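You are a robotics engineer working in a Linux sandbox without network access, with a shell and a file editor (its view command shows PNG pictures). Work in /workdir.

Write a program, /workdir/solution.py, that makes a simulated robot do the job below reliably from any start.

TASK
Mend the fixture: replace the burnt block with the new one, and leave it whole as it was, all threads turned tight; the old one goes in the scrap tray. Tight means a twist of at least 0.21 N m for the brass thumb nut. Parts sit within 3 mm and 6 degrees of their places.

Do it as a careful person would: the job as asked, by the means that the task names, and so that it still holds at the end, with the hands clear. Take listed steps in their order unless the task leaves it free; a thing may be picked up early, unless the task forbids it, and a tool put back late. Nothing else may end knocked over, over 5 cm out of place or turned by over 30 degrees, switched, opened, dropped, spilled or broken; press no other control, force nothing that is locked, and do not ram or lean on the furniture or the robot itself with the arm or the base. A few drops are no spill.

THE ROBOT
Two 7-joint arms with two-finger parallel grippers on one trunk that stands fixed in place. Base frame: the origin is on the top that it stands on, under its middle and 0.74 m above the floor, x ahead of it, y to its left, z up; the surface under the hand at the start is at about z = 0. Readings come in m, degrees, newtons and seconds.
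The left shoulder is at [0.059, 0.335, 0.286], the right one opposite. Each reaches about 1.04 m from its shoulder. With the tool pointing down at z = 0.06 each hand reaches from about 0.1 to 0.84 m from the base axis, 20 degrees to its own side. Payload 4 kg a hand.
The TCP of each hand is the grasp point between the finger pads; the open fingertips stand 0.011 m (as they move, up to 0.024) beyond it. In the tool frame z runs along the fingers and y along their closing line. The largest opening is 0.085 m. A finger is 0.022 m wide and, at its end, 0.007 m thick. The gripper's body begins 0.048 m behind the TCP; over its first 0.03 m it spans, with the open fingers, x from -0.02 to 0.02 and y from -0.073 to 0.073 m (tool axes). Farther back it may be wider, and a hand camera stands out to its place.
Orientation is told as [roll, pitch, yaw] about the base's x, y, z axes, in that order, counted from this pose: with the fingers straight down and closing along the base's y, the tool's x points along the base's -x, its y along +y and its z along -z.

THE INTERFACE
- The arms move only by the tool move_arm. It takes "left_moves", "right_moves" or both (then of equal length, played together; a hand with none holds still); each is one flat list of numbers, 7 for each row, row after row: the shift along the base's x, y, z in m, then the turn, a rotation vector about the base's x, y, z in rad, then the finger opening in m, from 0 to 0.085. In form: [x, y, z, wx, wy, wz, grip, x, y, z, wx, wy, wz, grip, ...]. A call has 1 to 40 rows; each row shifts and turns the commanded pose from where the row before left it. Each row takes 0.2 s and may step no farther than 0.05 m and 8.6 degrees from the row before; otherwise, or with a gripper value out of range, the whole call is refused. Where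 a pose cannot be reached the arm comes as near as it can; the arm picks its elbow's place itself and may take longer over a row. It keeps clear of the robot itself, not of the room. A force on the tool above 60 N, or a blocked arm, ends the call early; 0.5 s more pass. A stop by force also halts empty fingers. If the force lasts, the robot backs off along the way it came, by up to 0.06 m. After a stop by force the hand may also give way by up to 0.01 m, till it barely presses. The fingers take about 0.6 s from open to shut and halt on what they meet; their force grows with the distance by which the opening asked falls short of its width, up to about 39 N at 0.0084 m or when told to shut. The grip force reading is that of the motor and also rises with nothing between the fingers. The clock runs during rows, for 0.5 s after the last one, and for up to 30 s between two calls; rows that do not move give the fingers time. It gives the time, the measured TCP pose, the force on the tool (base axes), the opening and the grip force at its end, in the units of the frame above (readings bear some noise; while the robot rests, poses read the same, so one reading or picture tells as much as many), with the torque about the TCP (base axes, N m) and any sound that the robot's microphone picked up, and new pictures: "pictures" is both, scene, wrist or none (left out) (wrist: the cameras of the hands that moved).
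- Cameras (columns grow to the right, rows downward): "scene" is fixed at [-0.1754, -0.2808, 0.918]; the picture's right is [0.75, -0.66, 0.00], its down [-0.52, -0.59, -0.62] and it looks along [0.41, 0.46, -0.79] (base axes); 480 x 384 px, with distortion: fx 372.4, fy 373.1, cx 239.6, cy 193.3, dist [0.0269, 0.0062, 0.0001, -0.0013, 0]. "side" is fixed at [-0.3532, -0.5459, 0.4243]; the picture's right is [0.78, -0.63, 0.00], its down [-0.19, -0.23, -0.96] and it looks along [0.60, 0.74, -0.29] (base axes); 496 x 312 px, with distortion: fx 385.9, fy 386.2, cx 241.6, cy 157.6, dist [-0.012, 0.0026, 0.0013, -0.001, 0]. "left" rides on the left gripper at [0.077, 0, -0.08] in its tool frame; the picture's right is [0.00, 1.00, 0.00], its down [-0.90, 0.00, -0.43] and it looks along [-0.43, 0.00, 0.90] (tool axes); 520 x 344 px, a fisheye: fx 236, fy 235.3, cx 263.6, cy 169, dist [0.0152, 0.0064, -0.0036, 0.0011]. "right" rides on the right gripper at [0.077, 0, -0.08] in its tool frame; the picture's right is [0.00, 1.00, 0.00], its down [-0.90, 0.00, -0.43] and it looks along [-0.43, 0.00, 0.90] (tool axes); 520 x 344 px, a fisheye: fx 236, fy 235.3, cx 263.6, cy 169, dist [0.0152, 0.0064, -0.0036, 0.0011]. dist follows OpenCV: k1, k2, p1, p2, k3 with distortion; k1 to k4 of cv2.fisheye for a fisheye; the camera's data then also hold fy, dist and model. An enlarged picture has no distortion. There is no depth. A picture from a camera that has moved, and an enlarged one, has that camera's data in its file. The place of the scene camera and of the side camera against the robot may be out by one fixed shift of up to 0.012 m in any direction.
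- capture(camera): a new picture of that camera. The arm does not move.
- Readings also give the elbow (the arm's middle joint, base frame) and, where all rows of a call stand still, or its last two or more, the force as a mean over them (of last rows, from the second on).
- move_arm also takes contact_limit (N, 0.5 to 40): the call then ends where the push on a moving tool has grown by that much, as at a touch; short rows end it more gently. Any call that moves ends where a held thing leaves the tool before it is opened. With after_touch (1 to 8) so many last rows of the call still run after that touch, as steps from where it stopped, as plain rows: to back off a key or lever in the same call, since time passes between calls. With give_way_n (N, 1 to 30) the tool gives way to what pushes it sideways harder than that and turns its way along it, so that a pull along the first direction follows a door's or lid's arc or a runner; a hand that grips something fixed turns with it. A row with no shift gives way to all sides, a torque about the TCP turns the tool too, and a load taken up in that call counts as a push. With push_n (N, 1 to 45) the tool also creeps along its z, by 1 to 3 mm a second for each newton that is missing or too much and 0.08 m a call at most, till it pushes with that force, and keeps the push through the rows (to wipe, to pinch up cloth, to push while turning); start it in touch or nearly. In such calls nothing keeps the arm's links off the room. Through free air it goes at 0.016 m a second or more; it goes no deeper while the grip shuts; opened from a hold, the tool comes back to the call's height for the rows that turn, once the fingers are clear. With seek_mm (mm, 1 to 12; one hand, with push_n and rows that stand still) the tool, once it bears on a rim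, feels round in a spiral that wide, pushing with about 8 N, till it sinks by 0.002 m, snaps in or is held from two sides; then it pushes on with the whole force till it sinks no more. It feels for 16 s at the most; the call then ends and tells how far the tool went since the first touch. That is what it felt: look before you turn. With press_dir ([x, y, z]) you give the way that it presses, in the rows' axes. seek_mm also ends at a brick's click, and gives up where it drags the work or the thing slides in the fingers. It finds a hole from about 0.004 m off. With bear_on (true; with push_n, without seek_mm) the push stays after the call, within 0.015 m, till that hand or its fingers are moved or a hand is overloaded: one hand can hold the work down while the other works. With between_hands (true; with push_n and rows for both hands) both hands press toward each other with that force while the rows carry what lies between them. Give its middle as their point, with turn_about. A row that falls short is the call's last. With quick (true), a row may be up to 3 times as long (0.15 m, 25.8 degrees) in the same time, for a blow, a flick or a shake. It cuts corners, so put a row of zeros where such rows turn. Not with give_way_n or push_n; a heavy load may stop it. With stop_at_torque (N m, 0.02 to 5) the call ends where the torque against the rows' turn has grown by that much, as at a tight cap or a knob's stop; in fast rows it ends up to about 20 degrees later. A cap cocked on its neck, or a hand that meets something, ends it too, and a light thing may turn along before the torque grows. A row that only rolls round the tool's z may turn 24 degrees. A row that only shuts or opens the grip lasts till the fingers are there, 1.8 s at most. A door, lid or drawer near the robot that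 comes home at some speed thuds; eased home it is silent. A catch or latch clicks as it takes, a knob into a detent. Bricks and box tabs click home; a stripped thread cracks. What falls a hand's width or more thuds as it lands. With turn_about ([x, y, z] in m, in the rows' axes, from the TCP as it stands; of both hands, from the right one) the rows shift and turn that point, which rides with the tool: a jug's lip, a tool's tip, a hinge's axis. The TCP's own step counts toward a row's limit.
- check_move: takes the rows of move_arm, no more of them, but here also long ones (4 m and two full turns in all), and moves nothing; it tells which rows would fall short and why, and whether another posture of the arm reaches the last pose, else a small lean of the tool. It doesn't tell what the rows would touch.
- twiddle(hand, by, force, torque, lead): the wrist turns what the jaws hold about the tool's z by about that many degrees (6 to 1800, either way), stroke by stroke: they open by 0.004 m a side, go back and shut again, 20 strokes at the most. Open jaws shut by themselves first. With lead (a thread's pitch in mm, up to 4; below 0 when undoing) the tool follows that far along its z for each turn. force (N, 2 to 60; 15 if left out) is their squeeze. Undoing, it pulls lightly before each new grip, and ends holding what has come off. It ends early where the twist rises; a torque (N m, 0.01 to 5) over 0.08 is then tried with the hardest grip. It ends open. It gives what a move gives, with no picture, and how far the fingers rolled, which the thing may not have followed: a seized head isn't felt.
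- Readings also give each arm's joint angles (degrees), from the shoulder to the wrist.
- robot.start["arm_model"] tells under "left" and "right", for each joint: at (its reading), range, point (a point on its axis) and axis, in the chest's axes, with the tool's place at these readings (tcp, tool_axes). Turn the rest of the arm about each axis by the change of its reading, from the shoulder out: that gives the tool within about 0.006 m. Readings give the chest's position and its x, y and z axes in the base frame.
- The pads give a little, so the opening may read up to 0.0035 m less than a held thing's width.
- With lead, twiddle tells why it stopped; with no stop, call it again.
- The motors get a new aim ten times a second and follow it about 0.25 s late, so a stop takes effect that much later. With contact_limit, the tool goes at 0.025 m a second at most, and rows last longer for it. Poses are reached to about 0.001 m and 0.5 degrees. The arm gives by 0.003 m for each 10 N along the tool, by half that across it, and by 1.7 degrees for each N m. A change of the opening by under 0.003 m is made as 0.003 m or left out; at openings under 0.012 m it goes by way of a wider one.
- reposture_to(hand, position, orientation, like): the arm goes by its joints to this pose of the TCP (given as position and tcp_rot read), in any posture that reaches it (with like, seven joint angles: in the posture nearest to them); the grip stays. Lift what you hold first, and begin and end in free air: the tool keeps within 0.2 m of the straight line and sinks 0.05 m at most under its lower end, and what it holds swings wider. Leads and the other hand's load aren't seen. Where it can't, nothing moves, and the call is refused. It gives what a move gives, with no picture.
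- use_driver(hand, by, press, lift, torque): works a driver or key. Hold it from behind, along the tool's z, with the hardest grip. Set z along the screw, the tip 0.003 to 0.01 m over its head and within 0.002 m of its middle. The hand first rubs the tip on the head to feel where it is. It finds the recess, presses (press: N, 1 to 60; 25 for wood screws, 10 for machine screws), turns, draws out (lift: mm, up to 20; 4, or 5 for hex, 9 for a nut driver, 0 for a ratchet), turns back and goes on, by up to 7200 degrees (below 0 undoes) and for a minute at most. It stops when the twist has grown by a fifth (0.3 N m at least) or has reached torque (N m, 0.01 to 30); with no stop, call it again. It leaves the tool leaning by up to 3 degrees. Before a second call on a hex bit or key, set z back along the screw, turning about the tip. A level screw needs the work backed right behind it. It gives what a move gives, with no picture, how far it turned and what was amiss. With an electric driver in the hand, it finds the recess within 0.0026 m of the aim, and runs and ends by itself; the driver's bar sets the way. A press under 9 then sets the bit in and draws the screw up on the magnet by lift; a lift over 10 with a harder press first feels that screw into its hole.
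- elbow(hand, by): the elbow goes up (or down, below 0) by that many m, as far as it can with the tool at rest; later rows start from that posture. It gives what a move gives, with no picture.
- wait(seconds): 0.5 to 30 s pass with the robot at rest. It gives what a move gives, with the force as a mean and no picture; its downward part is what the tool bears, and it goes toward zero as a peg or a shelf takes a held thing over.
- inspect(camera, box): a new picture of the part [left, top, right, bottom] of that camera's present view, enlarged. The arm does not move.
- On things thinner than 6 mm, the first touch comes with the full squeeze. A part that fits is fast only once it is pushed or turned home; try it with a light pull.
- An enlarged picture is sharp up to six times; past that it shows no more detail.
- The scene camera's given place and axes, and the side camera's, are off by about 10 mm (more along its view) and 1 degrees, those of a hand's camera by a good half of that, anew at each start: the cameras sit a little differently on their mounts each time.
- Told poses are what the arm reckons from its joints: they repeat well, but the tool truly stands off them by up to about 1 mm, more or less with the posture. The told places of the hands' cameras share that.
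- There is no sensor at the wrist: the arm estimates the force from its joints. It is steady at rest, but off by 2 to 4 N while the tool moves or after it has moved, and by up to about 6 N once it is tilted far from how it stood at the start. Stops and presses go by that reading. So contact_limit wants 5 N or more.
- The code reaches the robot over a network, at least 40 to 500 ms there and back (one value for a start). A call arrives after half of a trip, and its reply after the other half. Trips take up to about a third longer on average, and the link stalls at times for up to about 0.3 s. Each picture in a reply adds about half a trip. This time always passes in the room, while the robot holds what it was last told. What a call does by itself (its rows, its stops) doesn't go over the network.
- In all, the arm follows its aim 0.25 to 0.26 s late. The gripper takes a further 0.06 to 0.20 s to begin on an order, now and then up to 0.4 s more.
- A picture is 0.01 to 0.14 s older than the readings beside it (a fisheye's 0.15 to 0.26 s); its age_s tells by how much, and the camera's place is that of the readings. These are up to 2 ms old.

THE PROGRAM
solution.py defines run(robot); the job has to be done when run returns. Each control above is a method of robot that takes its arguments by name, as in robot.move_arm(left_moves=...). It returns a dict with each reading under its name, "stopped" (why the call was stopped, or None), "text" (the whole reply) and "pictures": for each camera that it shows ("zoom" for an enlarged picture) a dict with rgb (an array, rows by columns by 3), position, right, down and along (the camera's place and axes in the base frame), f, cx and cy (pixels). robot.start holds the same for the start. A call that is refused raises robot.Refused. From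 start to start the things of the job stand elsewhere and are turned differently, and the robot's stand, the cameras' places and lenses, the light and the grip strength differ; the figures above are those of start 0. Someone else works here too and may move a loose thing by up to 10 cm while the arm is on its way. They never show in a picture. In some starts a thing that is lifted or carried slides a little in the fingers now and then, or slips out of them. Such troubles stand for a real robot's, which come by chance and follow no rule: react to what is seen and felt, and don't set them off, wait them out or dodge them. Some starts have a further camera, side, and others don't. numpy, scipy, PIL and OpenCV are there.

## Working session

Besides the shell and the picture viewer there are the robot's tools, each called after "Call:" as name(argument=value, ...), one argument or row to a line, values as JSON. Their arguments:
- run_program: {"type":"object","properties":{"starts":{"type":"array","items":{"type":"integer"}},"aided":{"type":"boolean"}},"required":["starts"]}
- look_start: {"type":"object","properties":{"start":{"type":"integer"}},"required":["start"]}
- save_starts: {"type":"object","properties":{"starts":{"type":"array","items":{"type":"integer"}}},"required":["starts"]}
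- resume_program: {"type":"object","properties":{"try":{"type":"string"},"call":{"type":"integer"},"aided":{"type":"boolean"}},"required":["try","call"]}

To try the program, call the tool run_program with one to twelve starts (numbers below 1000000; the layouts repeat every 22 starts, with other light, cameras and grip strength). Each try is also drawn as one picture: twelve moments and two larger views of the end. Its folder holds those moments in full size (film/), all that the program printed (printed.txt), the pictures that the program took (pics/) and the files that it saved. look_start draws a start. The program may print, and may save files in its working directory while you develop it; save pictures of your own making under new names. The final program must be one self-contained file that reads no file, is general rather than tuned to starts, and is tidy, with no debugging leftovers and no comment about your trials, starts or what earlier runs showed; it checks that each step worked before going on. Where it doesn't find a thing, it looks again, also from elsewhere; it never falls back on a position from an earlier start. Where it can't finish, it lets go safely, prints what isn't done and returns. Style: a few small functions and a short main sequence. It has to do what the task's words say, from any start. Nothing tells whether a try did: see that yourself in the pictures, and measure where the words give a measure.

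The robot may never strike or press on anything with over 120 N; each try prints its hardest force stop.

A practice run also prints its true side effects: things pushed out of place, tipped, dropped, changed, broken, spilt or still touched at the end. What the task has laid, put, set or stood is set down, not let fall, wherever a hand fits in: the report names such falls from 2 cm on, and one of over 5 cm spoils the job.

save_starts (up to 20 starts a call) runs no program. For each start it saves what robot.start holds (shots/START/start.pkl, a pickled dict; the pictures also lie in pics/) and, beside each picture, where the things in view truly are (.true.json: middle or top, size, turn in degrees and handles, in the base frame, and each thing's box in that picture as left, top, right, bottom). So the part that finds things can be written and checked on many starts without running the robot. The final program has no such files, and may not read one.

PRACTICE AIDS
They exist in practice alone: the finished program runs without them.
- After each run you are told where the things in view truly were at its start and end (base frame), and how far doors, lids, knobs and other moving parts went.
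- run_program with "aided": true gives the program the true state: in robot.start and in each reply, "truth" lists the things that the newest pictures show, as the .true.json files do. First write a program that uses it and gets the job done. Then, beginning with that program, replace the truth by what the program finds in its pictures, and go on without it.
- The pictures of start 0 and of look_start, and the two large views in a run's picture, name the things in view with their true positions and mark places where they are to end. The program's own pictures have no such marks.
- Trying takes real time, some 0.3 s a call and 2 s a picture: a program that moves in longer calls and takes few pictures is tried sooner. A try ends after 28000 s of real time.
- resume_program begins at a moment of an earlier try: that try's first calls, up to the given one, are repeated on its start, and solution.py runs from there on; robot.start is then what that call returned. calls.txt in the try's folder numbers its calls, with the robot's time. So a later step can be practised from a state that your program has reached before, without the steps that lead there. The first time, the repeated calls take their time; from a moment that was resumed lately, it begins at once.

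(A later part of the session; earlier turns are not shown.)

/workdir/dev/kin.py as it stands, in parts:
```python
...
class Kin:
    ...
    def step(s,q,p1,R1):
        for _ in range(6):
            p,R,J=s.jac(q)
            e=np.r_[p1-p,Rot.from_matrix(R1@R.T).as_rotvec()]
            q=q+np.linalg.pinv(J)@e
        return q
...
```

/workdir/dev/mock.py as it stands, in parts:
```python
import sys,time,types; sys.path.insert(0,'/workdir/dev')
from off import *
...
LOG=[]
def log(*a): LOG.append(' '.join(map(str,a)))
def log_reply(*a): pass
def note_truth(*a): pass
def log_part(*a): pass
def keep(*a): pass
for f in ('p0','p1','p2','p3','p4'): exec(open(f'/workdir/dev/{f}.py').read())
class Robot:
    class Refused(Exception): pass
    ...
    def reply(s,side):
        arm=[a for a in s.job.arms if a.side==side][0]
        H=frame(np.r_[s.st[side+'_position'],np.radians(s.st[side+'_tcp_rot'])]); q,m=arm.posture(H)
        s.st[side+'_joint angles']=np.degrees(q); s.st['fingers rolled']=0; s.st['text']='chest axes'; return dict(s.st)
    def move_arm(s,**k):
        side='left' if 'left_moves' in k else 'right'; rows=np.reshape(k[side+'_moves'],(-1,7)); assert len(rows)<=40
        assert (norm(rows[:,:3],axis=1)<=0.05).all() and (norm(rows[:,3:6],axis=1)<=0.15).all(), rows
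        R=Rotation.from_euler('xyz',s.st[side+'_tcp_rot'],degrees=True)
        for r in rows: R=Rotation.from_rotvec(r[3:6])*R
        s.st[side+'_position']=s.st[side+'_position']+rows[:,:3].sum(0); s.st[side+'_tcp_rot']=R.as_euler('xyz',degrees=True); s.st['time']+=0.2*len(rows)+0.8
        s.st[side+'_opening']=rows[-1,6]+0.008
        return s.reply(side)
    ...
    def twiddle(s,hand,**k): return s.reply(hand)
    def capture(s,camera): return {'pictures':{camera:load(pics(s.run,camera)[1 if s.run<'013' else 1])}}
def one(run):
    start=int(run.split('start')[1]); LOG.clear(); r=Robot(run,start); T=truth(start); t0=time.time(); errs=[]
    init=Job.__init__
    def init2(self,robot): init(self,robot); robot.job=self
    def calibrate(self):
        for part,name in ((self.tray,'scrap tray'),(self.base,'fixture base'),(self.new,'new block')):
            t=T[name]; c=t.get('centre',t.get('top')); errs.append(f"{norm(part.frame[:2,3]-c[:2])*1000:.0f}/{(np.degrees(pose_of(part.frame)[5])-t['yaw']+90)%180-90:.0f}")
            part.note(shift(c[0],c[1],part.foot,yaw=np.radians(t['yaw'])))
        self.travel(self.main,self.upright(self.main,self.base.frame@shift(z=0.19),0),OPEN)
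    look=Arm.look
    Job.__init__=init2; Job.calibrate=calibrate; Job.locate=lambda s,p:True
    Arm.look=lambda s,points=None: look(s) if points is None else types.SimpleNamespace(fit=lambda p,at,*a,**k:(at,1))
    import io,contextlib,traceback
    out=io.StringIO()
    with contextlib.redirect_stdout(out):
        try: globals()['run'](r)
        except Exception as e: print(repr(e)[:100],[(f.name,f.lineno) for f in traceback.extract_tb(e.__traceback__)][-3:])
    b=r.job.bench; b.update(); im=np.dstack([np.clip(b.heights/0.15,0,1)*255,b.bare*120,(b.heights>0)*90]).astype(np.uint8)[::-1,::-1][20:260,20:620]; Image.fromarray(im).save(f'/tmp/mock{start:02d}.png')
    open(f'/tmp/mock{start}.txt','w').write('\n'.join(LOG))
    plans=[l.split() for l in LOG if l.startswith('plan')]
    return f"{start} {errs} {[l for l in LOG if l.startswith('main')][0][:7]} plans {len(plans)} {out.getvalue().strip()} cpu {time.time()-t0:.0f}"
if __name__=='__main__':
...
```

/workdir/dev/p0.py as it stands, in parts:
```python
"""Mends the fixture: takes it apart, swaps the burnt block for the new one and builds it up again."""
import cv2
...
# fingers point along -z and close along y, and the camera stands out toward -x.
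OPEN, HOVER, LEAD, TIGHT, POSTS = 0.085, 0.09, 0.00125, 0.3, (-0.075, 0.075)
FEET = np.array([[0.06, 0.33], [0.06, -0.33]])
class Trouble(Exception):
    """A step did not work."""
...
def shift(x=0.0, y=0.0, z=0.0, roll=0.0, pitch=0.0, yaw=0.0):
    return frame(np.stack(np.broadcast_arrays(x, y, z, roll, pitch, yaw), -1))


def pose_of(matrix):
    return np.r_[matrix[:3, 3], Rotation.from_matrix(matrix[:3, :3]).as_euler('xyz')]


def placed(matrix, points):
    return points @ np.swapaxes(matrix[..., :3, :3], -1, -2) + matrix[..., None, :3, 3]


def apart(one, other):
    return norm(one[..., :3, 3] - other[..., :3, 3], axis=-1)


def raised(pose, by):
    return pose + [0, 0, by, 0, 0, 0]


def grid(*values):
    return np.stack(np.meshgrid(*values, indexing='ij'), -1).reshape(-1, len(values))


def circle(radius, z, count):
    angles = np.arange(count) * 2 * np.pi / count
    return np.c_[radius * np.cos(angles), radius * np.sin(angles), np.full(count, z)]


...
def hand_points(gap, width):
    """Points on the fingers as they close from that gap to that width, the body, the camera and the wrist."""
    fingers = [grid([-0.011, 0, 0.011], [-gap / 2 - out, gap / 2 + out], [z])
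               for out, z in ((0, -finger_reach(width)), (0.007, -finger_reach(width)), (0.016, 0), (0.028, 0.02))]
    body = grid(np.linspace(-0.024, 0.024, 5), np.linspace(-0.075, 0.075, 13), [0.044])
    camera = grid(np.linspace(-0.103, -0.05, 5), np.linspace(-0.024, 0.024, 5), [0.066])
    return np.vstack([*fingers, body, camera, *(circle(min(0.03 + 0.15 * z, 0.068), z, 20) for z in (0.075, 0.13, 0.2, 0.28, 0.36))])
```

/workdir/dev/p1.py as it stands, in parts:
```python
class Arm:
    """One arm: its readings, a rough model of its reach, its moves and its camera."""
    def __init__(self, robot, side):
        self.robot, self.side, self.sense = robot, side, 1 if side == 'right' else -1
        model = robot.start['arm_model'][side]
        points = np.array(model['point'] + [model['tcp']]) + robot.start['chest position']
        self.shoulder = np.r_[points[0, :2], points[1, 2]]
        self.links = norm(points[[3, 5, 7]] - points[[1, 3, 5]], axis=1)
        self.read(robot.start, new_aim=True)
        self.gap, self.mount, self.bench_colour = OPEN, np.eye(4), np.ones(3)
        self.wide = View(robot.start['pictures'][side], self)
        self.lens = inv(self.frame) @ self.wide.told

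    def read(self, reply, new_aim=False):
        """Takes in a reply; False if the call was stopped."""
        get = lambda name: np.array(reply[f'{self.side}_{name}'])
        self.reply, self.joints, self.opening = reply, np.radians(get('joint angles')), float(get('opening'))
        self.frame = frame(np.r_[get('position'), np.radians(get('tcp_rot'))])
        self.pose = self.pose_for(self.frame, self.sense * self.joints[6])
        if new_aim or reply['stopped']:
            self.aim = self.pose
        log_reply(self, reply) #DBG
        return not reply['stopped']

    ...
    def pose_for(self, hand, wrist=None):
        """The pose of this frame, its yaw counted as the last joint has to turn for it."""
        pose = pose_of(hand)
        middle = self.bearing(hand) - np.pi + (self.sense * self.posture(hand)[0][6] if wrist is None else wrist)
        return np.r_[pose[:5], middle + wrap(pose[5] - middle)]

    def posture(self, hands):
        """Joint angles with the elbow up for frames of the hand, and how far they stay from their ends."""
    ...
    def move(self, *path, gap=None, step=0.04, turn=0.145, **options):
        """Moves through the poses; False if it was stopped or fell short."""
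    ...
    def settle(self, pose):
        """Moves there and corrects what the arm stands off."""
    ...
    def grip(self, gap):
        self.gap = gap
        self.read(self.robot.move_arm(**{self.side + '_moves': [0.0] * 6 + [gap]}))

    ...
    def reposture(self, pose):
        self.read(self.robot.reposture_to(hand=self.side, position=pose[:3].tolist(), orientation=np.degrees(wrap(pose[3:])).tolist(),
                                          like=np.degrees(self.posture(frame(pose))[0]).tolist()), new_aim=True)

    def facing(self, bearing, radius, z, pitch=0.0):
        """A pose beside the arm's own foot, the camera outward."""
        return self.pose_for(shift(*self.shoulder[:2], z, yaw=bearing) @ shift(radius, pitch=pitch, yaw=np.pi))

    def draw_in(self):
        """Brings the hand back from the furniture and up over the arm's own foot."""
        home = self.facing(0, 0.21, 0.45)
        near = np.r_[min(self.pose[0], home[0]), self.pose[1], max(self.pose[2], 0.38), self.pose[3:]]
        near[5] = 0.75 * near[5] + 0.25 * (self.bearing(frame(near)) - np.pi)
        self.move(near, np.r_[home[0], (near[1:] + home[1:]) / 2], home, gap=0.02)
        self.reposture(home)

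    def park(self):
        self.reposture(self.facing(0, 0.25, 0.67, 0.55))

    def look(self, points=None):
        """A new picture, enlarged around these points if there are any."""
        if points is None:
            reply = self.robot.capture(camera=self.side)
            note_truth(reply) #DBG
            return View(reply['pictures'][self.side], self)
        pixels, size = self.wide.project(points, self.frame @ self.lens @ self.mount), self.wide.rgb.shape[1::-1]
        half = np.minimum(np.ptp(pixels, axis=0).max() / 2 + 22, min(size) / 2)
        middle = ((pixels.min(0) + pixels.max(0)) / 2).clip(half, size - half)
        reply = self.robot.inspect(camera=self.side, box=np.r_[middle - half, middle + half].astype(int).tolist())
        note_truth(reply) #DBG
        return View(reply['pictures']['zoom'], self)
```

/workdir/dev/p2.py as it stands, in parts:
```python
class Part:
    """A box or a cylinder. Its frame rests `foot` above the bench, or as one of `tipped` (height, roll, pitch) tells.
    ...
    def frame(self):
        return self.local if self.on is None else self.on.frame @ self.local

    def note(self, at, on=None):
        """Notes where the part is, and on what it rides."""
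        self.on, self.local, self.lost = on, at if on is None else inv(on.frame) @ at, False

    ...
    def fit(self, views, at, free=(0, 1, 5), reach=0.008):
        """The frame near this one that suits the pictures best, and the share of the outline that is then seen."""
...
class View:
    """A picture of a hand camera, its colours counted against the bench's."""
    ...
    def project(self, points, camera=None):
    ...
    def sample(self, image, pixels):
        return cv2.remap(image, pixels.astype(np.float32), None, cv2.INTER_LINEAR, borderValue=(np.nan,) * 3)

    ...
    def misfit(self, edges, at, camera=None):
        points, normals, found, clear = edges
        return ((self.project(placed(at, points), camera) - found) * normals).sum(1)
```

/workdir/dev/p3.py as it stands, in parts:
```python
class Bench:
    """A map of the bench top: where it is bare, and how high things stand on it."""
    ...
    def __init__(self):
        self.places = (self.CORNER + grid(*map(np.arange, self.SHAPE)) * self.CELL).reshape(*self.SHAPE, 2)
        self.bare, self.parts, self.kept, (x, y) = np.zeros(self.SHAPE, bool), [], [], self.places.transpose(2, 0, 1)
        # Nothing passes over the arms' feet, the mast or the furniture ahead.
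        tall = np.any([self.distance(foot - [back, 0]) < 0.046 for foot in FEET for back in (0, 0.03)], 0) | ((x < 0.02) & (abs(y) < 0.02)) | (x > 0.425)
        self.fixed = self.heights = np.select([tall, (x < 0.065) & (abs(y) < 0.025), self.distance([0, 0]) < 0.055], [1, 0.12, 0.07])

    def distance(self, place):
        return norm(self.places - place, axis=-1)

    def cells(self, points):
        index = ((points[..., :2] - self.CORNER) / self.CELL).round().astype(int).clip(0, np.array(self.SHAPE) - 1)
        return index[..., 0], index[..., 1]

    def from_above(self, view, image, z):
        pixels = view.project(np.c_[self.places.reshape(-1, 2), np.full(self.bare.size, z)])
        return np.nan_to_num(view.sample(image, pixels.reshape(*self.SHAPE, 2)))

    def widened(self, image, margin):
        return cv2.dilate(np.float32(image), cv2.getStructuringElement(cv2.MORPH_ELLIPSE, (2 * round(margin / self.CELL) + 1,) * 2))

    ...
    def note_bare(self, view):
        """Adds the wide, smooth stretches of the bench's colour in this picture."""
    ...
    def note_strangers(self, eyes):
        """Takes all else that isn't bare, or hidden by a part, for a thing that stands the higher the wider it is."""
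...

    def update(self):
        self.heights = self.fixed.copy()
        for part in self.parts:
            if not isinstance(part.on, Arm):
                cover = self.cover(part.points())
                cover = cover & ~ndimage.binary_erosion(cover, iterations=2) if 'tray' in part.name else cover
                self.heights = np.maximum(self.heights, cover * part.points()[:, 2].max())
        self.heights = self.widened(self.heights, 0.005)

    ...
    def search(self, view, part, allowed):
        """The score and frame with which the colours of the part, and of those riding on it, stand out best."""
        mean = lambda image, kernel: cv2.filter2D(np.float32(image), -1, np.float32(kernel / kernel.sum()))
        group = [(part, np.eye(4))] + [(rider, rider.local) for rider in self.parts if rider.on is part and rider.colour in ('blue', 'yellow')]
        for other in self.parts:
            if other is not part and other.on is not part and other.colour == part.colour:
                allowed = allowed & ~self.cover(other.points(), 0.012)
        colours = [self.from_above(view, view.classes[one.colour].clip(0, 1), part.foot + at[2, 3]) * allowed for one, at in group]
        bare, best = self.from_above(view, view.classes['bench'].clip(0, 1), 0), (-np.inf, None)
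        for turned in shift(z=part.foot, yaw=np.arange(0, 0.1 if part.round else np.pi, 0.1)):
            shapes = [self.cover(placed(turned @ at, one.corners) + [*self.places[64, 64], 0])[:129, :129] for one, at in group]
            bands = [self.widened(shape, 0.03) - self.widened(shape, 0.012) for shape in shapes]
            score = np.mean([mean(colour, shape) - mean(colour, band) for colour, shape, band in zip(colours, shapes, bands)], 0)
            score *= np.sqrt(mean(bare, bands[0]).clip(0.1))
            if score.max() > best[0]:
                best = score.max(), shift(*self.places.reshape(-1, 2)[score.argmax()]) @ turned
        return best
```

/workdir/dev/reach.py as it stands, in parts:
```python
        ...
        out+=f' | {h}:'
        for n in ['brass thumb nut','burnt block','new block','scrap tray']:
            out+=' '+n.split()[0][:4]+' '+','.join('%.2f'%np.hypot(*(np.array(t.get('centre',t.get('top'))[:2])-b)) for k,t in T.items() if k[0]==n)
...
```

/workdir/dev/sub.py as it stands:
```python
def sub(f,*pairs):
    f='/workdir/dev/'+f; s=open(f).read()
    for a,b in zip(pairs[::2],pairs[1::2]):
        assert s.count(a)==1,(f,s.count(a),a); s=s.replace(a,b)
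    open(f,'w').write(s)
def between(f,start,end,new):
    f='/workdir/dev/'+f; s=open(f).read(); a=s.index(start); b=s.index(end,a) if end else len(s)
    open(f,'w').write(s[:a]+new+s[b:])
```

```bash
cd /workdir; python3 - <<'E'
import sys; sys.path.insert(0,'dev')
from sub import *
sub('p0.py','0.03 + 0.15 * z, 0.068','0.03 + 0.15 * z, 0.06',
 "def raised(pose, by):", "def lean(matrix):\n    return np.arccos(matrix[..., 2, 2].clip(-1, 1))\n\n\ndef raised(pose, by):")
sub('p1.py',"        log_reply(self, reply) #DBG\n","",
"""            reply = self.robot.capture(camera=self.side)
            note_truth(reply) #DBG
            return View(reply['pictures'][self.side], self)
""","""            return View(self.robot.capture(camera=self.side)['pictures'][self.side], self)
""","        note_truth(reply) #DBG\n","",
"home = self.facing(0, 0.21, 0.45)","home = self.home",
"        self.lens = inv(self.frame) @ self.wide.told\n","        self.lens, self.home = inv(self.frame) @ self.wide.told, self.facing(0, 0.19, 0.45)\n",
"""        self.reposture(self.facing(0, 0.25, 0.67, 0.55))
""","""        self.reposture(self.facing(0, 0.25, 0.67, 0.55))

    def door(self, toward):
        \"\"\"The pose by which the arm passes between its home and the work.\"\"\"
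        bearing = self.bearing(toward)
        return self.facing(np.sign(bearing) * np.clip(abs(bearing), 0.8, 1.2), 0.22, 0.28)
""")
f='p3.py'
sub(f,"""        # Nothing passes over the arms' feet, the mast or the furniture ahead.
        tall = np.any([self.distance(foot - [back, 0]) < 0.046 for foot in FEET for back in (0, 0.03)], 0) | ((x < 0.02) & (abs(y) < 0.02)) | (x > 0.425)
        self.fixed = self.heights = np.select([tall, (x < 0.065) & (abs(y) < 0.025), self.distance([0, 0]) < 0.055], [1, 0.12, 0.07])
""","""        # Nothing passes over the arms' feet or the mast, and the hand is wary of coming near them.
        tall = np.any([self.distance(foot - [back, 0]) < 0.052 for foot in FEET for back in (0, 0.03)], 0) | ((x < 0.026) & (abs(y) < 0.026))
        self.fixed = np.select([tall, (x < 0.065) & (abs(y) < 0.025), self.distance([0, 0]) < 0.055], [1, 0.12, 0.07])
        self.wary = self.widened(tall, 0.035)
""",
"np.full(self.bare.size, z)]","np.broadcast_to(z, self.SHAPE).ravel()]")
between(f,"    def update(self):","        return best\n",'''    def tops(self, parts):
        """How high these parts stand, cell by cell."""
        tops = np.zeros(self.SHAPE)
        for part in parts:
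            cover = self.cover(part.points()) * part.points()[:, 2].max()
            if 'tray' in part.name:
                cover[ndimage.binary_erosion(cover, iterations=2)] = 0.004
            tops = np.maximum(tops, cover)
        return tops

    def update(self):
        self.heights = self.widened(np.maximum(self.fixed, self.tops(part for part in self.parts if not isinstance(part.on, Arm))), 0.005)

    def room(self, points):
        """How far these points, as a group, stand above what lies under them; -1 among the furniture on the wall."""
        furniture = (points[..., 0] > 0.38) & (points[..., 2] > 0.28)
        return np.where(furniture, -1, points[..., 2] - self.heights[self.cells(points)]).min(-1)

    def spots(self, part):
        """Frames on bare bench where the part lies well away from all else, the nearest first."""
        taken = [other.points() for other in self.parts if other is not part] + [points for width, points in self.kept if width != part.width]
        taken = np.any([self.cover(points, 0.015) for points in taken], 0)
        room = ndimage.distance_transform_edt(self.bare & ~taken & (self.fixed == 0)) * self.CELL
        places = self.places[::6, ::6][room[::6, ::6] > part.width / 2 + 0.012]
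        spots = shift(*places.T[..., None], yaw=np.arange(0, 0.1 if part.round else 3.1, np.pi / 12)).reshape(-1, 4, 4)
        spots = spots[room[self.cells(placed(spots, part.solid))].min(-1) > 0.012]
        return spots[np.argsort(apart(spots, part.frame))]

    def search(self, views, part, lie, reach):
        """The score and frame, within reach of where it was, with which the part and its riders stand out best."""
        mean = lambda image, kernel: cv2.filter2D(np.float32(image), -1, np.float32(kernel / kernel.sum()))
        shown = lambda colour, z: np.mean([self.from_above(view, view.classes[colour].clip(0, 1), z) for view in views], 0)
        group = [(part, np.eye(4))] + [(rider, rider.local) for rider in self.parts if rider.on is part and rider.colour in ('blue', 'yellow')]
        others = [other for other in self.parts if part not in (other, other.on)]
        allowed = (self.distance(part.frame[:2, 3]) < reach) & (self.fixed < 0.07)
        for other in others:
            allowed &= ~(self.cover(other.points(), 0.005) & (other.colour == part.colour))
        floor, best = self.tops(others), (-np.inf, None)
        colours = [shown(one.colour, floor + lie[2, 3] + at[2, 3]) * allowed for one, at in group]
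        bare = np.maximum(shown('bench', 0), floor > 0)
        for turned in shift(yaw=np.arange(0, 0.1 if part.round and abs(lie[2, 2]) > 0.9 else np.pi, 0.1)) @ lie:
            shapes = [self.cover(placed(turned @ at, one.corners) + [*self.places[64, 64], 0])[:129, :129] for one, at in group]
            bands = [self.widened(shape, 0.03) - self.widened(shape, 0.012) for shape in shapes]
            score = np.mean([mean(colour, shape) - mean(colour, band) for colour, shape, band in zip(colours, shapes, bands)], 0)
            score *= np.sqrt(mean(bare, bands[0]).clip(0.1))
            if score.max() > best[0]:
                best = score.max(), shift(*self.places.reshape(-1, 2)[score.argmax()], floor.flat[score.argmax()]) @ turned
''')
E
cat > dev/p4.py <<'E'


class Job:
    """The things of the job and the steps that handle them."""

    def __init__(self, robot):
        self.robot, self.bench, self.arm, self.main, self.shunned = robot, Bench(), None, None, []
        self.arms = [Arm(robot, side) for side in ('left', 'right')]
        self.tray = Part('scrap tray', 'orange', (0.16, 0.12, 0.03), 0.015)
        self.base = Part('fixture base', 'orange', (0.216, 0.116, 0), 0.052)
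        self.new, self.burnt = (Part(name, colour, (0.072, 0.04, 0.024), 0.012, [(0.018, 0, 180), (0.036, 0, 90)], shift(z=0.012), 0.003, 0.008)
                                for name, colour in (('new block', 'yellow'), ('burnt block', 'black')))
        self.plate = Part('nest plate', 'blue', (0.18, 0.052, 0.008), 0.004, [], shift(z=0.029), 0.0025, 0.064)
        self.bar = Part('press bar', 'silver', (0.1795, 0.0355, 0), 0.026, [(0.02, 49, 0)], shift(z=0.073), 0.019, 0.026)
        self.spacers = [Part('spacer', 'black', (0.02, 0.02, 0.03), 0.015, [(0.01, 0, 90)], shift(x, z=0.048), 0.009, 0.056) for x in POSTS]
        self.nuts = [Part('thumb nut', 'yellow', (0.028, 0.028, 0.0106), 0.0107, [(0.0053, 0, 180), (0.014, 0, 90)], shift(x, z=0.0907), 0.008, 0.009)
                     for x in POSTS]
        self.posts = [Part('post', 'silver', (0.008, 0.008, 0), 0, seat=shift(x, z=0.089)) for x in POSTS]
        self.riders = [self.burnt, self.plate, self.bar, *self.spacers, *self.nuts, *self.posts]
        for part in self.riders:
            part.on, part.local = self.base, shift(z=-THREAD * (part in self.nuts)) @ part.seat

    # Finding things

    def survey(self):
        """Maps the bench from above, finds the things and chooses the arm for the fixture."""
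        views, bench = [], self.bench
        for arm in self.arms:
            arm.draw_in()
            view = arm.look()
            ahead = grid(np.linspace(0, 0.3, 30), np.linspace(-0.25, 0.25, 50) - 0.15 * arm.sense, [0])
            arm.bench_colour = np.nanmedian(view.sample(view.rgb, view.project(ahead)[None])[0], axis=0)
            views.append(View(view.picture, arm))
            bench.note_bare(views[-1])
        for arm in self.arms:
            arm.park()
        for part, riders in ((self.tray, []), (self.base, self.riders), (self.new, [])):
            bench.parts += [part, *riders]
            score, at = max((bench.search([view], part, part.lies[0], np.inf) for view in views), key=lambda found: found[0])
            part.note(shift(*at[:2, 3], yaw=pose_of(at)[5]) @ part.lies[0])
        bench.note_strangers([view.camera[:3, 3] for view in views])
        ease = lambda arm, *parts: min(0.2, *(arm.posture(part.frame @ part.turns @ part.holds[0])[1].max() for part in parts))
        self.main = max(self.arms, key=lambda arm: 10 * ease(arm, self.burnt, *self.spacers) + (ease(arm, self.new) > 0) / 2
                        + min(len(self.served(bench.spots(self.plate), self.plate, arm)) / 40, 1))

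    def calibrate(self):
        """Looks at the fixture from several sides to learn how the camera sits on the hand."""
        arm, base, views = self.main, self.base, []
        for x, z, wrist in ((0, 0.19, 0), (0, 0.19, 2.1), (POSTS[0], 0.16, 1), (POSTS[1], 0.16, -1), (0, 0.19, -2.1)):
            self.travel(arm, self.upright(arm, base.frame @ shift(x, z=z), wrist), OPEN)
            views.append(arm.look(base.points()))
            base.note(base.fit(views[-1:], base.frame, reach=0.02)[0])
        start, values = base.frame, np.zeros(9)
        edges = [(view, np.eye(4), view.edges(base, base.fit([view], start, (0, 1, 2, 5), 0.014)[0], 0.001)) for view in views]
        for reach in (0.003, 0.0015, 0):
            def residue(values):
                at, mount = start @ shift(*values[6:8], yaw=values[8]), frame(values[:6])
                return np.concatenate([edge[3] * view.misfit(edge, at @ seat, view.told @ mount) for view, seat, edge in edges] + [0.003 * values])

            values = optimize.least_squares(residue, values, loss='cauchy', f_scale=0.0003, x_scale=0.01, gtol=1e-14).x
            arm.mount = frame(values[:6])
            base.note(start @ shift(*values[6:8], yaw=values[8]))
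            views = [View(view.picture, arm) for view in views]
            edges = [(view, inv(base.frame) @ part.frame, view.edges(part, part.frame, reach))
                     for view in views for part in [base, self.bar, *self.nuts]]

    def locate(self, part, enough=0.35):
        """Looks whether a thing is still in its place, and notes that place more exactly."""
        part = self.base if part.on is self.base else part
        at, seen = part.fit([self.arm.look(part.points())], part.frame, reach=0.008 if self.arm is self.main else 0.016)
        part.lost = seen < enough
        if part.lost:
            raise Trouble(f'the {part.name} is not where it was')
        if seen > 0.35:
            part.note(at)

    def look_round(self, at, points=None):
        """Pictures of that place from three sides."""
        views, arm = [], self.arm
        for wrist in np.array([-2, 0, 2]) * np.sign(-arm.joints[6] or 1) + np.random.uniform(-0.4, 0.4):
            self.travel(arm, self.upright(arm, shift(*at[:2, 3], 0.2), wrist, 0.03 if points is not None else 0.08), OPEN)
            views.append(arm.look(points))
        return views

    def find(self, part):
        """Looks for a lost thing, first widely, then closely, and notes how it lies."""
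        views = self.look_round(part.frame)
        score, at = max((self.bench.search(views, part, lie, 0.3) for lie in part.lies), key=lambda found: found[0])
        seats = [self.base.frame @ part.seat] if part.seat is not None and part is not self.base else []
        starts = [at, *seats]
        at = max((part.fit(views, at) for at in starts), key=lambda found: found[1])[0]
        views = self.look_round(at, placed(at, part.corners * 1.3))
        part.local, part.on = at, None
        starts = [self.bench.search(views, part, lie, 0.03 + norm(part.corners[0]))[1] for lie in part.lies]
        at, seen = max((part.fit(views, at) for at in [*starts, *seats]), key=lambda found: found[1])
        if seen < 0.3:
            raise Trouble(f'the {part.name} is not to be seen')
        part.note(at, self.base if seats and apart(at, seats[0]) < 0.01 else None)

    # Planning and moving

    def cost(self, arm, hands, points, tilt=1):
        """How awkward these frames of the hand are; infinite where it would touch something or fall short."""
        ease, points = np.minimum(arm.posture(hands)[1], arm.posture(shift(z=HOVER) @ hands)[1]), placed(hands, points)
        failed = sum((apart(hands, other) < 0.03) & (abs(hands - other).max((-1, -2)) < 0.2) for other in self.shunned)
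        cost = lean(hands) + 0.5 * (0.35 - ease).clip(0) + 0.3 * failed + 2 * self.bench.wary[self.bench.cells(points)].mean(-1) ** 0.5
        return np.where((ease > 0) & (lean(hands) < tilt) & (self.bench.room(points) > 0), cost, np.inf)

    def upright(self, arm, at, wrist, leeway=0.0):
        """A pose there, or with some leeway nearby, with the fingers down and the last joint near that angle."""
        self.bench.update()
        around = np.vstack([[0, 0, 0], circle(leeway, 0, 8), circle(2 * leeway, 0, 8), circle(4 * leeway, 0, 8)])
        hands = shift(*(at[:3, 3] + around).T[..., None], yaw=np.arange(0, 6.28, 0.1)).reshape(-1, 4, 4)
        cost = self.cost(arm, hands, hand_points(0.05, 0.028)).clip(0, 99) + abs(arm.posture(hands)[0][:, 6] - wrist)
        return arm.pose_for(hands[np.argmin(cost + 15 * apart(hands @ shift(-leeway / 2), at))])

    def served(self, spots, part, arm):
        """Those of the spots where this arm takes the part from straight above."""
        self.bench.update()
        holds = part.lies[0] @ part.turns[:16] @ part.holds[0]
        spots = spots[arm.posture(spots[:, None] @ holds)[1].max(1) > 0.1][:6000 // len(holds)]
        return spots[self.cost(arm, spots[:, None] @ holds, hand_points(part.gap, part.width)).min(1) < 0.6]

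    def spots(self, part, lie, helpers=()):
        """Frames for the part on the bench, if possible where the main arm and the helpers take it easily."""
        spots = self.bench.spots(part)
        for arm in (self.main, *helpers):
            served = self.served(spots, part, arm)
            spots = served if len(served) else spots
        return (spots[:1600 // len(part.turns), None] @ part.turns @ lie).reshape(-1, 4, 4)

    def keep_room(self):
        """Keeps spots free for the long parts, and one where a block can go from one grip to the next."""
        for part, helpers in ((self.plate, []), (self.bar, []), (self.new, self.arms)):
            self.bench.kept += [(part.width, placed(spot, part.corners)) for spot in self.spots(part, part.lies[0], helpers)[:1]]

    def plan(self, part, goals, on=None):
        """The arm, hold and goal that move the part with the least tilt and travel; None if there are none."""
        self.bench.update()
        held, fixture = part.on in self.arms, self.base in (on, part.on)
        points, tilt, best = hand_points(part.gap, part.width), 0.6 if fixture else 0.95, (np.inf, None)
        turns, holds = (part.turns[:1], inv(part.local)[None]) if held else (part.turns, part.holds)
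        for arm in [part.on] if held else [self.main] if fixture else self.arms:
            starts = part.frame @ turns[:, None] @ holds
            wrist = arm.posture(starts)[0][..., 6]
            first = 0 * wrist if held else self.cost(arm, starts, points, tilt) + 30 * part.shallow + 0.01 * abs(wrist - arm.joints[6])
            hold = np.flatnonzero(first.min(0) < np.inf)
            turn, ends = first.argmin(0)[hold], goals[:, None] @ holds[hold]
            joints, ease = arm.posture(ends)
            rough = first[turn, hold] + 0.02 * abs(joints[..., 6] - wrist[turn, hold]) + apart(goals, part.frame)[:, None]
            order = np.argsort(rough + lean(ends) + 9 * (ease < 0), axis=None)[:8000]
            total = rough.flat[order] + self.cost(arm, ends.reshape(-1, 4, 4)[order], points, tilt) + 0.6 * (arm is not self.arm)
            if len(total) and total.min() < best[0]:
                goal, i = divmod(order[total.argmin()], len(hold))
                best = total.min(), (arm, turns[turn[i]] @ holds[hold[i]], goals[goal] @ inv(turns[turn[i]]))
        return best[1]

    def travel(self, arm, goal, gap=None):
        """Takes the hand to the goal, or as far above it as is clear, by the lowest and shortest of some arcs."""
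        if arm is not self.arm:
            self.retire()
            arm.reposture(arm.home)
            arm.reposture(arm.door(frame(goal)))
            self.arm = arm
        arm.gap, share = gap or arm.gap, np.linspace(0, 1, 100)[:, None]
        self.bench.update()
        load = [placed(part.local, part.solid) for part in self.bench.parts if part.on is arm]
        points = np.vstack([hand_points(arm.gap, arm.gap) * [0.94, 0.94, 1], *load])
        bows = grid([0, 0.04, -0.05, 0.09, 0.15, 0.22], [0, 0.07, -0.07], [0, 0.06, 0.12, 0.2], [0], [0], [0])
        paths = arm.aim + share * (goal - arm.aim) + np.sin(np.pi * share) ** 0.7 * bows[:, None]
        for _ in range(2):
            z = paths[..., 2] + (0.018 - self.bench.room(placed(frame(paths), points))).clip(0)
            paths[..., 2] = np.minimum(np.maximum.accumulate(z, 1), np.maximum.accumulate(z[:, ::-1], 1)[:, ::-1])
        lengths, ease = norm(np.diff(paths[..., :3], axis=1), axis=2).sum(1), arm.posture(frame(paths))[1].min(1)
        near = self.bench.wary[self.bench.cells(placed(frame(paths), points))].mean((1, 2))
        best = np.argmin(lengths + 2 * z.max(1) + (0.3 - ease).clip(0) + 9 * (ease < 0) + 5 * near + 99 * (z.max(1) > 0.5))
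        if ease[best] < -0.25 or z[best].max() > 0.5:
            raise Trouble('there is no clear way')
        count = int(max(lengths[best] / 0.028, abs(goal - arm.aim)[3:].sum() / 0.135)) + 1
        path = paths[best, np.linspace(0, 99, count + 1).round().astype(int)]
        path[:, 2] = ndimage.maximum_filter1d(path[:, 2], 3)
        if not arm.move(path[0], *path, path[-1]):
            raise Trouble('the arm was stopped on its way')

    def retire(self):
        if self.arm:
            self.travel(self.arm, self.arm.door(self.arm.frame))
            self.arm.reposture(self.arm.home)
            self.arm.park()
        self.arm = None

    # Handling things

    def lower(self, arm, pose):
        if not (arm.move(pose, contact_limit=12) and arm.settle(pose)):
            raise Trouble('the fingers met something')

    def pick(self, arm, part, hold):
        """Takes the part in that hold and lifts it clear of its place."""
        above = part.points()[:, 2].max() + 0.012 - placed(part.frame @ hold, hand_points(part.gap, part.gap))[:, 2].min()
        self.travel(arm, raised(arm.pose_for(part.frame @ hold), HOVER), part.gap)
        self.locate(part)
        arm.settle(raised(arm.pose_for(part.frame @ hold), above))
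        if part.on is not self.base:
            self.locate(part, 0.2)
        pose = arm.pose_for(part.frame @ hold)
        self.lower(arm, pose)
        arm.grip(part.width - 0.009)
        before, part.on, part.local = (part.on, part.local), arm, inv(hold)
        if not arm.holds(part):
            raise Trouble(f'the fingers missed the {part.name}')
        if not arm.move(raised(pose, 0.012 + part.entry * (before[0] is self.base)), contact_limit=18):
            if arm.holds(part):
                arm.move(pose, contact_limit=12)
                part.on, part.local = before
            raise Trouble(f'the {part.name} did not come away')

    def put(self, arm, part, goal, on):
        """Sets the held part down in the goal frame: on the base, in the tray or on the bench."""
        entry, seat = part.entry * (on is self.base), inv(on.frame) @ goal if on else goal
        self.travel(arm, raised(arm.pose_for(goal @ inv(part.local)), entry + (0.06 if on is self.tray else 0.02)))
        if on:
            self.locate(on, 0.15)
        at, seen = part.fit([arm.look(part.points())], part.frame, [2])
        if seen > 0.55 and at[2, 3] < part.frame[2, 3] - 0.002:
            part.note(at, arm)
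        goal = on.frame @ seat if on else goal
        down = arm.pose_for(goal @ inv(part.local))
        arm.settle(raised(down, entry + 0.012))
        for _ in range(3):
            if arm.move(down, down, contact_limit=10, step=0.003) or not entry or arm.pose[2] < down[2] + 0.003:
                break
            arm.read(self.robot.move_arm(**{arm.side + '_moves': [0.0] * 6 + [arm.gap]}, push_n=8, seek_mm=4, press_dir=[0, 0, -1]), new_aim=True)
            down[:2] = arm.pose[:2]
        if not arm.holds(part) or arm.pose[2] > down[2] + (entry / 2 if 0 < entry < 0.02 else 0.012):
            raise Trouble(f'the {part.name} did not go down')
        part.note(goal, on if entry else None)
        arm.grip(part.gap)
        arm.move(*[raised(arm.aim, HOVER)] * 2)

    def bring(self, part, goals=None, on=None):
        """Brings the part into one of the goal frames on a thing, or else to a free spot. Where that takes a new
        grip or a turn over first, it only lays the part down for that and returns False."""
        held = part.on in self.arms
        for thing in (part, on):
            if thing and thing.lost and not held:
                self.find(thing)
        plan = not (on and held) and self.plan(part, on.frame @ goals if on else self.spots(part, part.lies[0]), on)
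        arm, hold, goal = (plan or self.plan(part, self.spots(part, part.lies[0], self.arms))
                           or self.plan(part, self.spots(part, part.lies[-1])) or [None] * 3)
        if not arm:
            part.lost = not held
            raise Trouble(f'there is no way to move the {part.name}')
        if not held:
            self.shunned.append(part.frame @ hold)
            self.pick(arm, part, hold)
        self.shunned[-1:] = [goal @ hold]
        self.put(arm, part, goal, on if plan else None)
        self.shunned.pop()
        return bool(plan)

    def stage(self, part):
        """Leaves the new block where the main arm takes it easily, or brings it to such a place."""
        return len(self.served((part.frame @ inv(part.lies[0]))[None], part, self.main)) or self.bring(part)

    def recover(self, part):
        """Gets the hand clear after a step that went wrong."""
        arm = self.arm
        if part.on is arm and not arm.holds(part):
            part.on, part.local, part.lost = None, shift(*arm.pose[:2]) @ part.lies[0], True
        if part.on is not arm:
            arm.grip(max(part.gap, arm.gap))
        up = np.r_[arm.aim[:2], max(arm.aim[2], min(arm.aim[2] + 0.07, 0.22)), arm.aim[3:]]
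        away = up[:2] - FEET[norm(FEET - up[:2], axis=1).argmin()]
        arm.move(up, up) or arm.move(up + np.r_[0.2 * away, 0, 0, 0, 0])

    def insist(self, step, part, *where):
        """Repeats a step, getting clear after each mishap, till it is done."""
        self.shunned, reason = [], f'the {part.name} could not be moved'
        for _ in range(9):
            try:
                if step(part, *where):
                    return
            except (Trouble, self.robot.Refused) as trouble:
                reason = trouble
                self.recover(part)
        raise Trouble(reason)

    # Threads

    def sweep(self, nut):
        """The hand's poses at both ends of the longest clear stroke round a nut, the undoing way."""
        middle = self.upright(self.main, nut.frame @ nut.holds[0], 0)
        poses = middle + np.linspace(-2.4, 2.4, 49)[:, None] * [0, 0, 0, 0, 0, 1]
        poses[:, 5] -= self.main.sense * self.main.posture(frame(middle))[0][6]
        runs = ndimage.label(self.cost(self.main, frame(poses), hand_points(nut.gap, nut.width)) < np.inf)[0]
        return poses[runs == np.bincount(runs, runs > 0).argmax()][[0, -1]]

    def strokes(self, nut, sense, most):
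        """Turns a nut off (sense 1) or on (-1) by strokes of the wrist; tells the turns after each, still gripping."""
        arm = self.main
        if self.base.lost:
            self.find(self.base)
        self.travel(arm, raised(self.sweep(nut).mean(0), HOVER), nut.gap)
        self.locate(nut)
        first, last = self.sweep(nut)[::sense]
        stroke, rise = (last - first)[5] / 2 / np.pi, lambda turns: min(turns * LEAD, THREAD)
        arm.settle(raised((first + last) / 2, 0.025))
        self.lower(arm, (first + last) / 2)
        for done in np.arange(0, sense * most, stroke):
            arm.move(raised(first, rise(done)), gap=nut.width + 0.012)
            arm.grip(nut.width - 0.006)
            if not arm.holds(nut):
                raise Trouble('the fingers missed a thumb nut')
            arm.move(raised(last, rise(done + stroke)))
            yield abs(done + stroke)
            arm.grip(nut.width + 0.012)
        arm.move(raised((first + last) / 2, rise(done + stroke)))

    def undo(self, nut):
        """Unscrews a nut till it comes away in the hand."""
        arm = self.main
        for turns in self.strokes(nut, 1, 10):
            if turns > 6.5 and (arm.move(raised(arm.aim, 0.02), contact_limit=10) or arm.pose[2] > nut.frame[2, 3] + 0.032):
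                nut.on, nut.local = arm, inv(nut.holds[0])
                return True
        raise Trouble('a thumb nut does not come off')

    def tighten(self, nut):
        arm = self.main
        for _ in self.strokes(nut, -1, 4.2):
            pass
        start = arm.aim
        for _ in range(14):
            reply = self.robot.twiddle(hand=arm.side, by=120, lead=LEAD * 1000, torque=TIGHT)
            arm.read(reply, new_aim=True)
            arm.move(np.r_[start[:2], arm.pose[2], start[3:]], gap=nut.width + 0.012)
            if 'tight' in reply['text']:
                break
        nut.local = shift(z=-THREAD) @ nut.seat
        arm.move(*[raised(arm.aim, HOVER)] * 2, gap=nut.gap)
        return True


def tray_places(part):
    """Frames for the part on the tray's floor, well inside its walls."""
    inside = grid([0, -0.015, 0.015, -0.03, 0.03], [0, -0.015, 0.015], np.arange(0, 6.2, np.pi / 6))
    goals = shift(inside[:, 0], inside[:, 1], -0.011, yaw=inside[:, 2]) @ part.lies[0]
    return goals[(np.abs(placed(goals, part.corners)[..., :2]) < [0.06, 0.04]).all((1, 2))]


def run(robot):
    job = Job(robot)
    stack = [job.plate, *job.spacers, job.bar]
    try:
        job.survey()
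        job.calibrate()
        job.keep_room()
        job.insist(job.stage, job.new)
        for nut in job.nuts:
            job.insist(job.undo, nut)
            job.insist(job.bring, nut)
        for part in stack[::-1]:
            job.insist(job.bring, part)
        job.insist(job.bring, job.burnt, tray_places(job.burnt), job.tray)
        for part in [job.new, *stack, *job.nuts]:
            job.insist(job.bring, part, part.seat @ part.turns, job.base)
        for nut in job.nuts:
            job.insist(job.tighten, nut)
        job.retire()
    except Trouble as trouble:
        print('Not done:', trouble)
E
python3 - <<'E'
import sys; sys.path.insert(0,'/workdir/dev')
from sub import *
sub('p0.py',"OPEN, HOVER, LEAD, TIGHT, POSTS = 0.085, 0.09, 0.00125, 0.3, (-0.075, 0.075)","OPEN, HOVER, LEAD, THREAD, TIGHT, POSTS = 0.085, 0.09, 0.00125, 0.007, 0.3, (-0.075, 0.075)")
E
cat > dev/dbg.py <<'E'


# ---- debug wrappers (dev only) ----
import pickle, time, functools
np.set_printoptions(suppress=True, linewidth=200)
_f = open('log.txt', 'w')
def log(*a): print(*a, file=_f, flush=True)
TRUTH, STATE = {}, dict(tag='', part=None, job=None, t=0)
NAMES = {'nest plate': 'blue nest plate', 'spacer': 'black spacer', 'thumb nut': 'brass thumb nut'}
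RISE = {'fixture base': 0.019, 'new block': 0.003, 'burnt block': 0.003, 'nest plate': 0.002, 'press bar': -0.013, 'thumb nut': -0.0027}
def note_truth(reply):
    seen = {}
    for t in reply.get('truth', []) or []:
        if 'drawer' not in t['name'] and 'centre' in t: seen.setdefault(t['name'], []).append(t)
    TRUTH.update(seen)
def show(part, at=None):
    at = part.frame if at is None else at
    c = (at @ [0, 0, RISE.get(part.name, 0), 1])[:3]; ts = TRUTH.get(NAMES.get(part.name, part.name), []); out = ''
    if ts:
        t = min(ts, key=lambda t: np.linalg.norm(c - t['centre']))
        out = f"e {((t['centre'] - c) * 1000).round(1)}" + ('' if part.round else f" yaw {(t['yaw'] - np.degrees(pose_of(at)[5]) + 90) % 180 - 90:.1f}") + f" tilt {t.get('tilt')}"
    return f"{part.name} {(c * 1000).round().astype(int)} lean {np.degrees(lean(at)):.0f} {out}"
class Spy:
    def __init__(s, robot): s.r = robot; s.start = robot.start; s.Refused = robot.Refused
    def __getattr__(s, name):
        def call(**k):
            try: reply = getattr(s.r, name)(**k)
            except s.r.Refused as e: log('REFUSED', name, str(e)[:300]); raise
            note_truth(reply); STATE['n'] = STATE.get('n', 0) + 1
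            side = k.get('hand') or ('left' if 'left_moves' in k else 'right' if 'right_moves' in k else None)
            if side:
                get = lambda n: np.array(reply[side + '_' + n]); STATE['t'] = reply['time']
                extra = [l for l in reply['text'].split('\n') if not l.startswith(('left_', 'right_', 'chest', 'time', 'stop')) and 'joints allow' not in l]
                log('  ', side[0], STATE['n'], reply['time'], (get('position') * 1000).round(1), get('tcp_rot'), 'F', get('force'), 'T', get('wrist_torque')[2], 'o', round(float(get('opening')) * 1000, 1), get('gripper_force'),
                    'q', get('joint angles').round().astype(int), *([f'!{name}'] if name == 'twiddle' else ['!seek'] if 'seek_mm' in k else []), (reply['stopped'] or '').split('; the comm')[0].replace('the force on the tool changed by as much as was asked', 'CONTACT'), *[e[:300] for e in extra])
                if 'left the tool' in (reply['stopped'] or ''): print('DROP', STATE['part'].name, STATE['tag'], get('position'))
            return reply
        return call
def wrap_method(cls, name, before=None, after=None):
    inner = getattr(cls, name)
    @functools.wraps(inner)
    def outer(*a, **k):
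        old = STATE['tag']
        if before: before(*a, **k)
        try: out = inner(*a, **k)
        except Trouble as t:
            if not getattr(t, 'told', 0): t.told = 1; log('TROUBLE', t, '|', show(STATE['part']) if STATE['part'] else ''); STATE.setdefault('troubles', []).append(str(t))
            raise
        finally: STATE['tag'] = old
        if after: after(out, *a, **k)
        return out
    setattr(cls, name, outer)
def tagged(name, which=0):
    def before(job, *a, **k):
        STATE['tag'] = name; STATE['job'] = job
        if which is not None: STATE['part'] = a[which]
        if name in ('bring', 'undo', 'tighten', 'find'): log('==', name, a[0].name, STATE['t'])
    return before
def kept(view, arm, points=None):
    part = STATE['part']
    if part is None or not hasattr(view, 'picture'): return
    job = STATE['job']
    with open('kept.pkl', 'ab') as f:
        pickle.dump(dict(tag=STATE['tag'], name=part.name, at=part.frame, mount=arm.mount, colour=arm.bench_colour, hand=arm.frame, truth=dict(TRUTH), zoom=points is not None, side=arm.side,
                         parts=[(p.name, p.frame, p is part, p.on is job.base) for p in job.bench.parts], fixed=job.bench.fixed.astype(np.float16) if STATE['tag'] == 'find' and points is None else None,
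                         picture={k: v for k, v in view.picture.items() if k != 'rgb'}, png=cv2.imencode('.png', view.picture['rgb'])[1]), f)
wrap_method(Arm, 'look', after=kept)
wrap_method(Part, 'fit', after=lambda out, part, views, at, free=(0, 1, 5), **k: STATE['tag'] != 'calibrate' and log('fit', STATE['tag'], len(views), show(part, out[0]), 'by', ((out[0] - at)[:3, 3] * 1000).round(1), 'seen', round(out[1], 2)))
wrap_method(Bench, 'search', after=lambda out, bench, views, part, lie, reach: log('search', show(part, out[1]), round(float(out[0]), 2)))
wrap_method(Job, 'survey', tagged('survey', None), lambda out, job: log('main', job.main.side))
wrap_method(Job, 'calibrate', tagged('calibrate', None), lambda out, job: log('calib', show(job.base), (pose_of(job.main.mount) * 1000).round(1)))
wrap_method(Job, 'keep_room', after=lambda out, job: log('kept', [(w, p.mean(0).round(2)) for w, p in job.bench.kept]))
wrap_method(Job, 'plan', after=lambda out, job, part, goals, on=None: log('plan', len(goals), *([out[0].side, 'from', pose_of(part.frame @ out[1]).round(2), 'to', pose_of(out[2] @ out[1]).round(2)] if out else ['none'])))
wrap_method(Job, 'travel')
for n in ('bring', 'undo', 'tighten', 'locate'): wrap_method(Job, n, tagged(n))
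wrap_method(Job, 'find', tagged('find'), lambda out, job, part: log('FOUND', show(part)))
for n in ('pick', 'put'): wrap_method(Job, n, tagged(n, 1))
_run = run
def run(robot):
    _run(Spy(robot)); print('t', STATE['t'], 'troubles', [t[:40] for t in STATE.get('troubles', [])][:8])
E
cat > dev/build.sh <<'E'
#!/bin/bash
# build.sh [final]: solution.py with or without the debug wrappers
cd /workdir; cat dev/p0.py dev/p1.py dev/p2.py dev/p3.py dev/p4.py > solution.py; wc -l solution.py
[ "$1" = final ] || cat dev/dbg.py $1 >> solution.py; python3 -m py_compile solution.py
E
cat > dev/lg.sh <<'E'
#!/bin/bash
# lg.sh run [width]: short log
grep -v -E "^   [lr] .*\] $" runs/$1/log.txt | sed 's/ q \[[^]]*\]//; s/  */ /g; s/\[ /[/g; s/stopped in row/row/; s/([a-z]* hand)//' | cut -c1-${2:-170}
E
dev/build.sh
python3 - <<'E'
s=open('/workdir/dev/mock.py').read()
s=s.replace("""def log(*a): LOG.append(' '.join(map(str,a)))
def log_reply(*a): pass
def note_truth(*a): pass
def log_part(*a): pass
def keep(*a): pass
for f in ('p0','p1','p2','p3','p4'): exec(open(f'/workdir/dev/{f}.py').read())
""","""os.chdir('/tmp')
for f in ('p0','p1','p2','p3','p4','dbg'): exec(compile(open(f'/workdir/dev/{f}.py').read(),f,'exec'))
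def log(*a): LOG.append(' '.join(map(str,a)))
Arm.look=Arm.look.__wrapped__; Part.fit=lambda p,views,at,*a,**k:(at,1)
""").replace("robot.job=self","r.job=self").replace("shift(c[0],c[1],part.foot,yaw=np.radians(t['yaw']))","shift(c[0],c[1],yaw=np.radians(t['yaw']))@part.lies[0]")
s=s.replace("Job.locate=lambda s,p:True","Job.locate=lambda *a:True").replace("s.st['text']='chest axes'","s.st['text']='chest axes tight'")
s=s.replace("""    return f"{start} {errs}""","""    tilts=[round(np.degrees(max(abs(float(v)) for v in re.findall(r'-?\\d+\\.\\d*',l)[3:5]+re.findall(r'-?\\d+\\.\\d*',l)[9:11]))) if 'from' in l else '-' for l in LOG if l.startswith('plan')]
    return f"{start} {''.join(l[2][0] for l in plans)} {[t for t in tilts if t]} {errs}""").replace("import sys,time,types","import sys,re,time,types").replace(" plans {len(plans)}","")
open('/workdir/dev/mock.py','w').write(s)
E
python3 dev/mock.py '016_*' 012_start{11,15,16,18,21,3,6,9}
```

```text
778 solution.py
0 lrrrrrrrrrrrrrr [] ['11/2', '11/3', '8/6'] main ri t 944.6000000000017 troubles [] cpu 26
1 lrrrrrrrrrrrrrr [15] ['8/2', '12/-1', '18/8'] main ri t 949.8000000000019 troubles [] cpu 26
10 lllllllllllllll [15] ['15/2', '2/2', '16/-2'] main le t 887.4000000000015 troubles ['there is no clear way'] cpu 23
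12 lrrrrrrrrrrrrrr [] ['6/2', '4/1', '4/0'] main ri t 949.2000000000021 troubles [] cpu 26
13 lrrrrrrrrrrrrrr [15] ['7/2', '8/3', '7/3'] main ri t 928.8000000000021 troubles [] cpu 26
2 lllllllllllllll [15] ['11/1', '13/2', '10/-3'] main le t 885.8000000000017 troubles [] cpu 27
4 rllllllllllllll [30] ['9/-2', '1/-3', '9/-3'] main le t 930.2000000000019 troubles [] cpu 27
5 lrrrrrrrrrrrrrr [15] ['8/2', '7/-1', '8/7'] main ri t 929.600000000002 troubles [] cpu 25
7 nnn ['-', '-', '-'] ['11/2', '13/1', '10/-2'] main le AttributeError("'types.SimpleNamespace' object has no attribute 'classes'") [('outer', 45), ('search', 94), ('<lambda>', 87)] cpu 19
8 nnn ['-', '-', '-'] ['8/2', '4/1', '7/-6'] main le AttributeError("'types.SimpleNamespace' object has no attribute 'classes'") [('outer', 45), ('search', 94), ('<lambda>', 87)] cpu 19
11 lllllllllllllll [15] ['19/2', '5/-2', '9/3'] main le t 892.4000000000013 troubles [] cpu 24
15 rrrrrrrrrrrrrrr [30] ['7/-0', '5/1', '2/0'] main ri t 951.8000000000028 troubles [] cpu 24
16 lrrrrrrrrrrrrrr [] ['18/-0', '18/2', '8/-4'] main ri t 962.4000000000013 troubles [] cpu 27
18 rllllllllllllll [15] ['6/2', '6/1', '3/-1'] main le t 929.0000000000018 troubles [] cpu 27
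21 llllllllllllll [] ['9/2', '8/-1', '10/1'] main le t 871.6000000000013 troubles [] cpu 23
3 rllllllllllllll [] ['11/2', '4/-2', '11/-1'] main le t 927.400000000002 troubles [] cpu 27
6 lllllllllllllll [15, 15] ['7/-0', '6/-1', '8/6'] main le t 887.6000000000016 troubles [] cpu 23
9 lrrrrrrrrrrrrrr [15] ['2/2', '4/-2', '1/-0'] main ri t 970.8000000000011 troubles [] cpu 25
```

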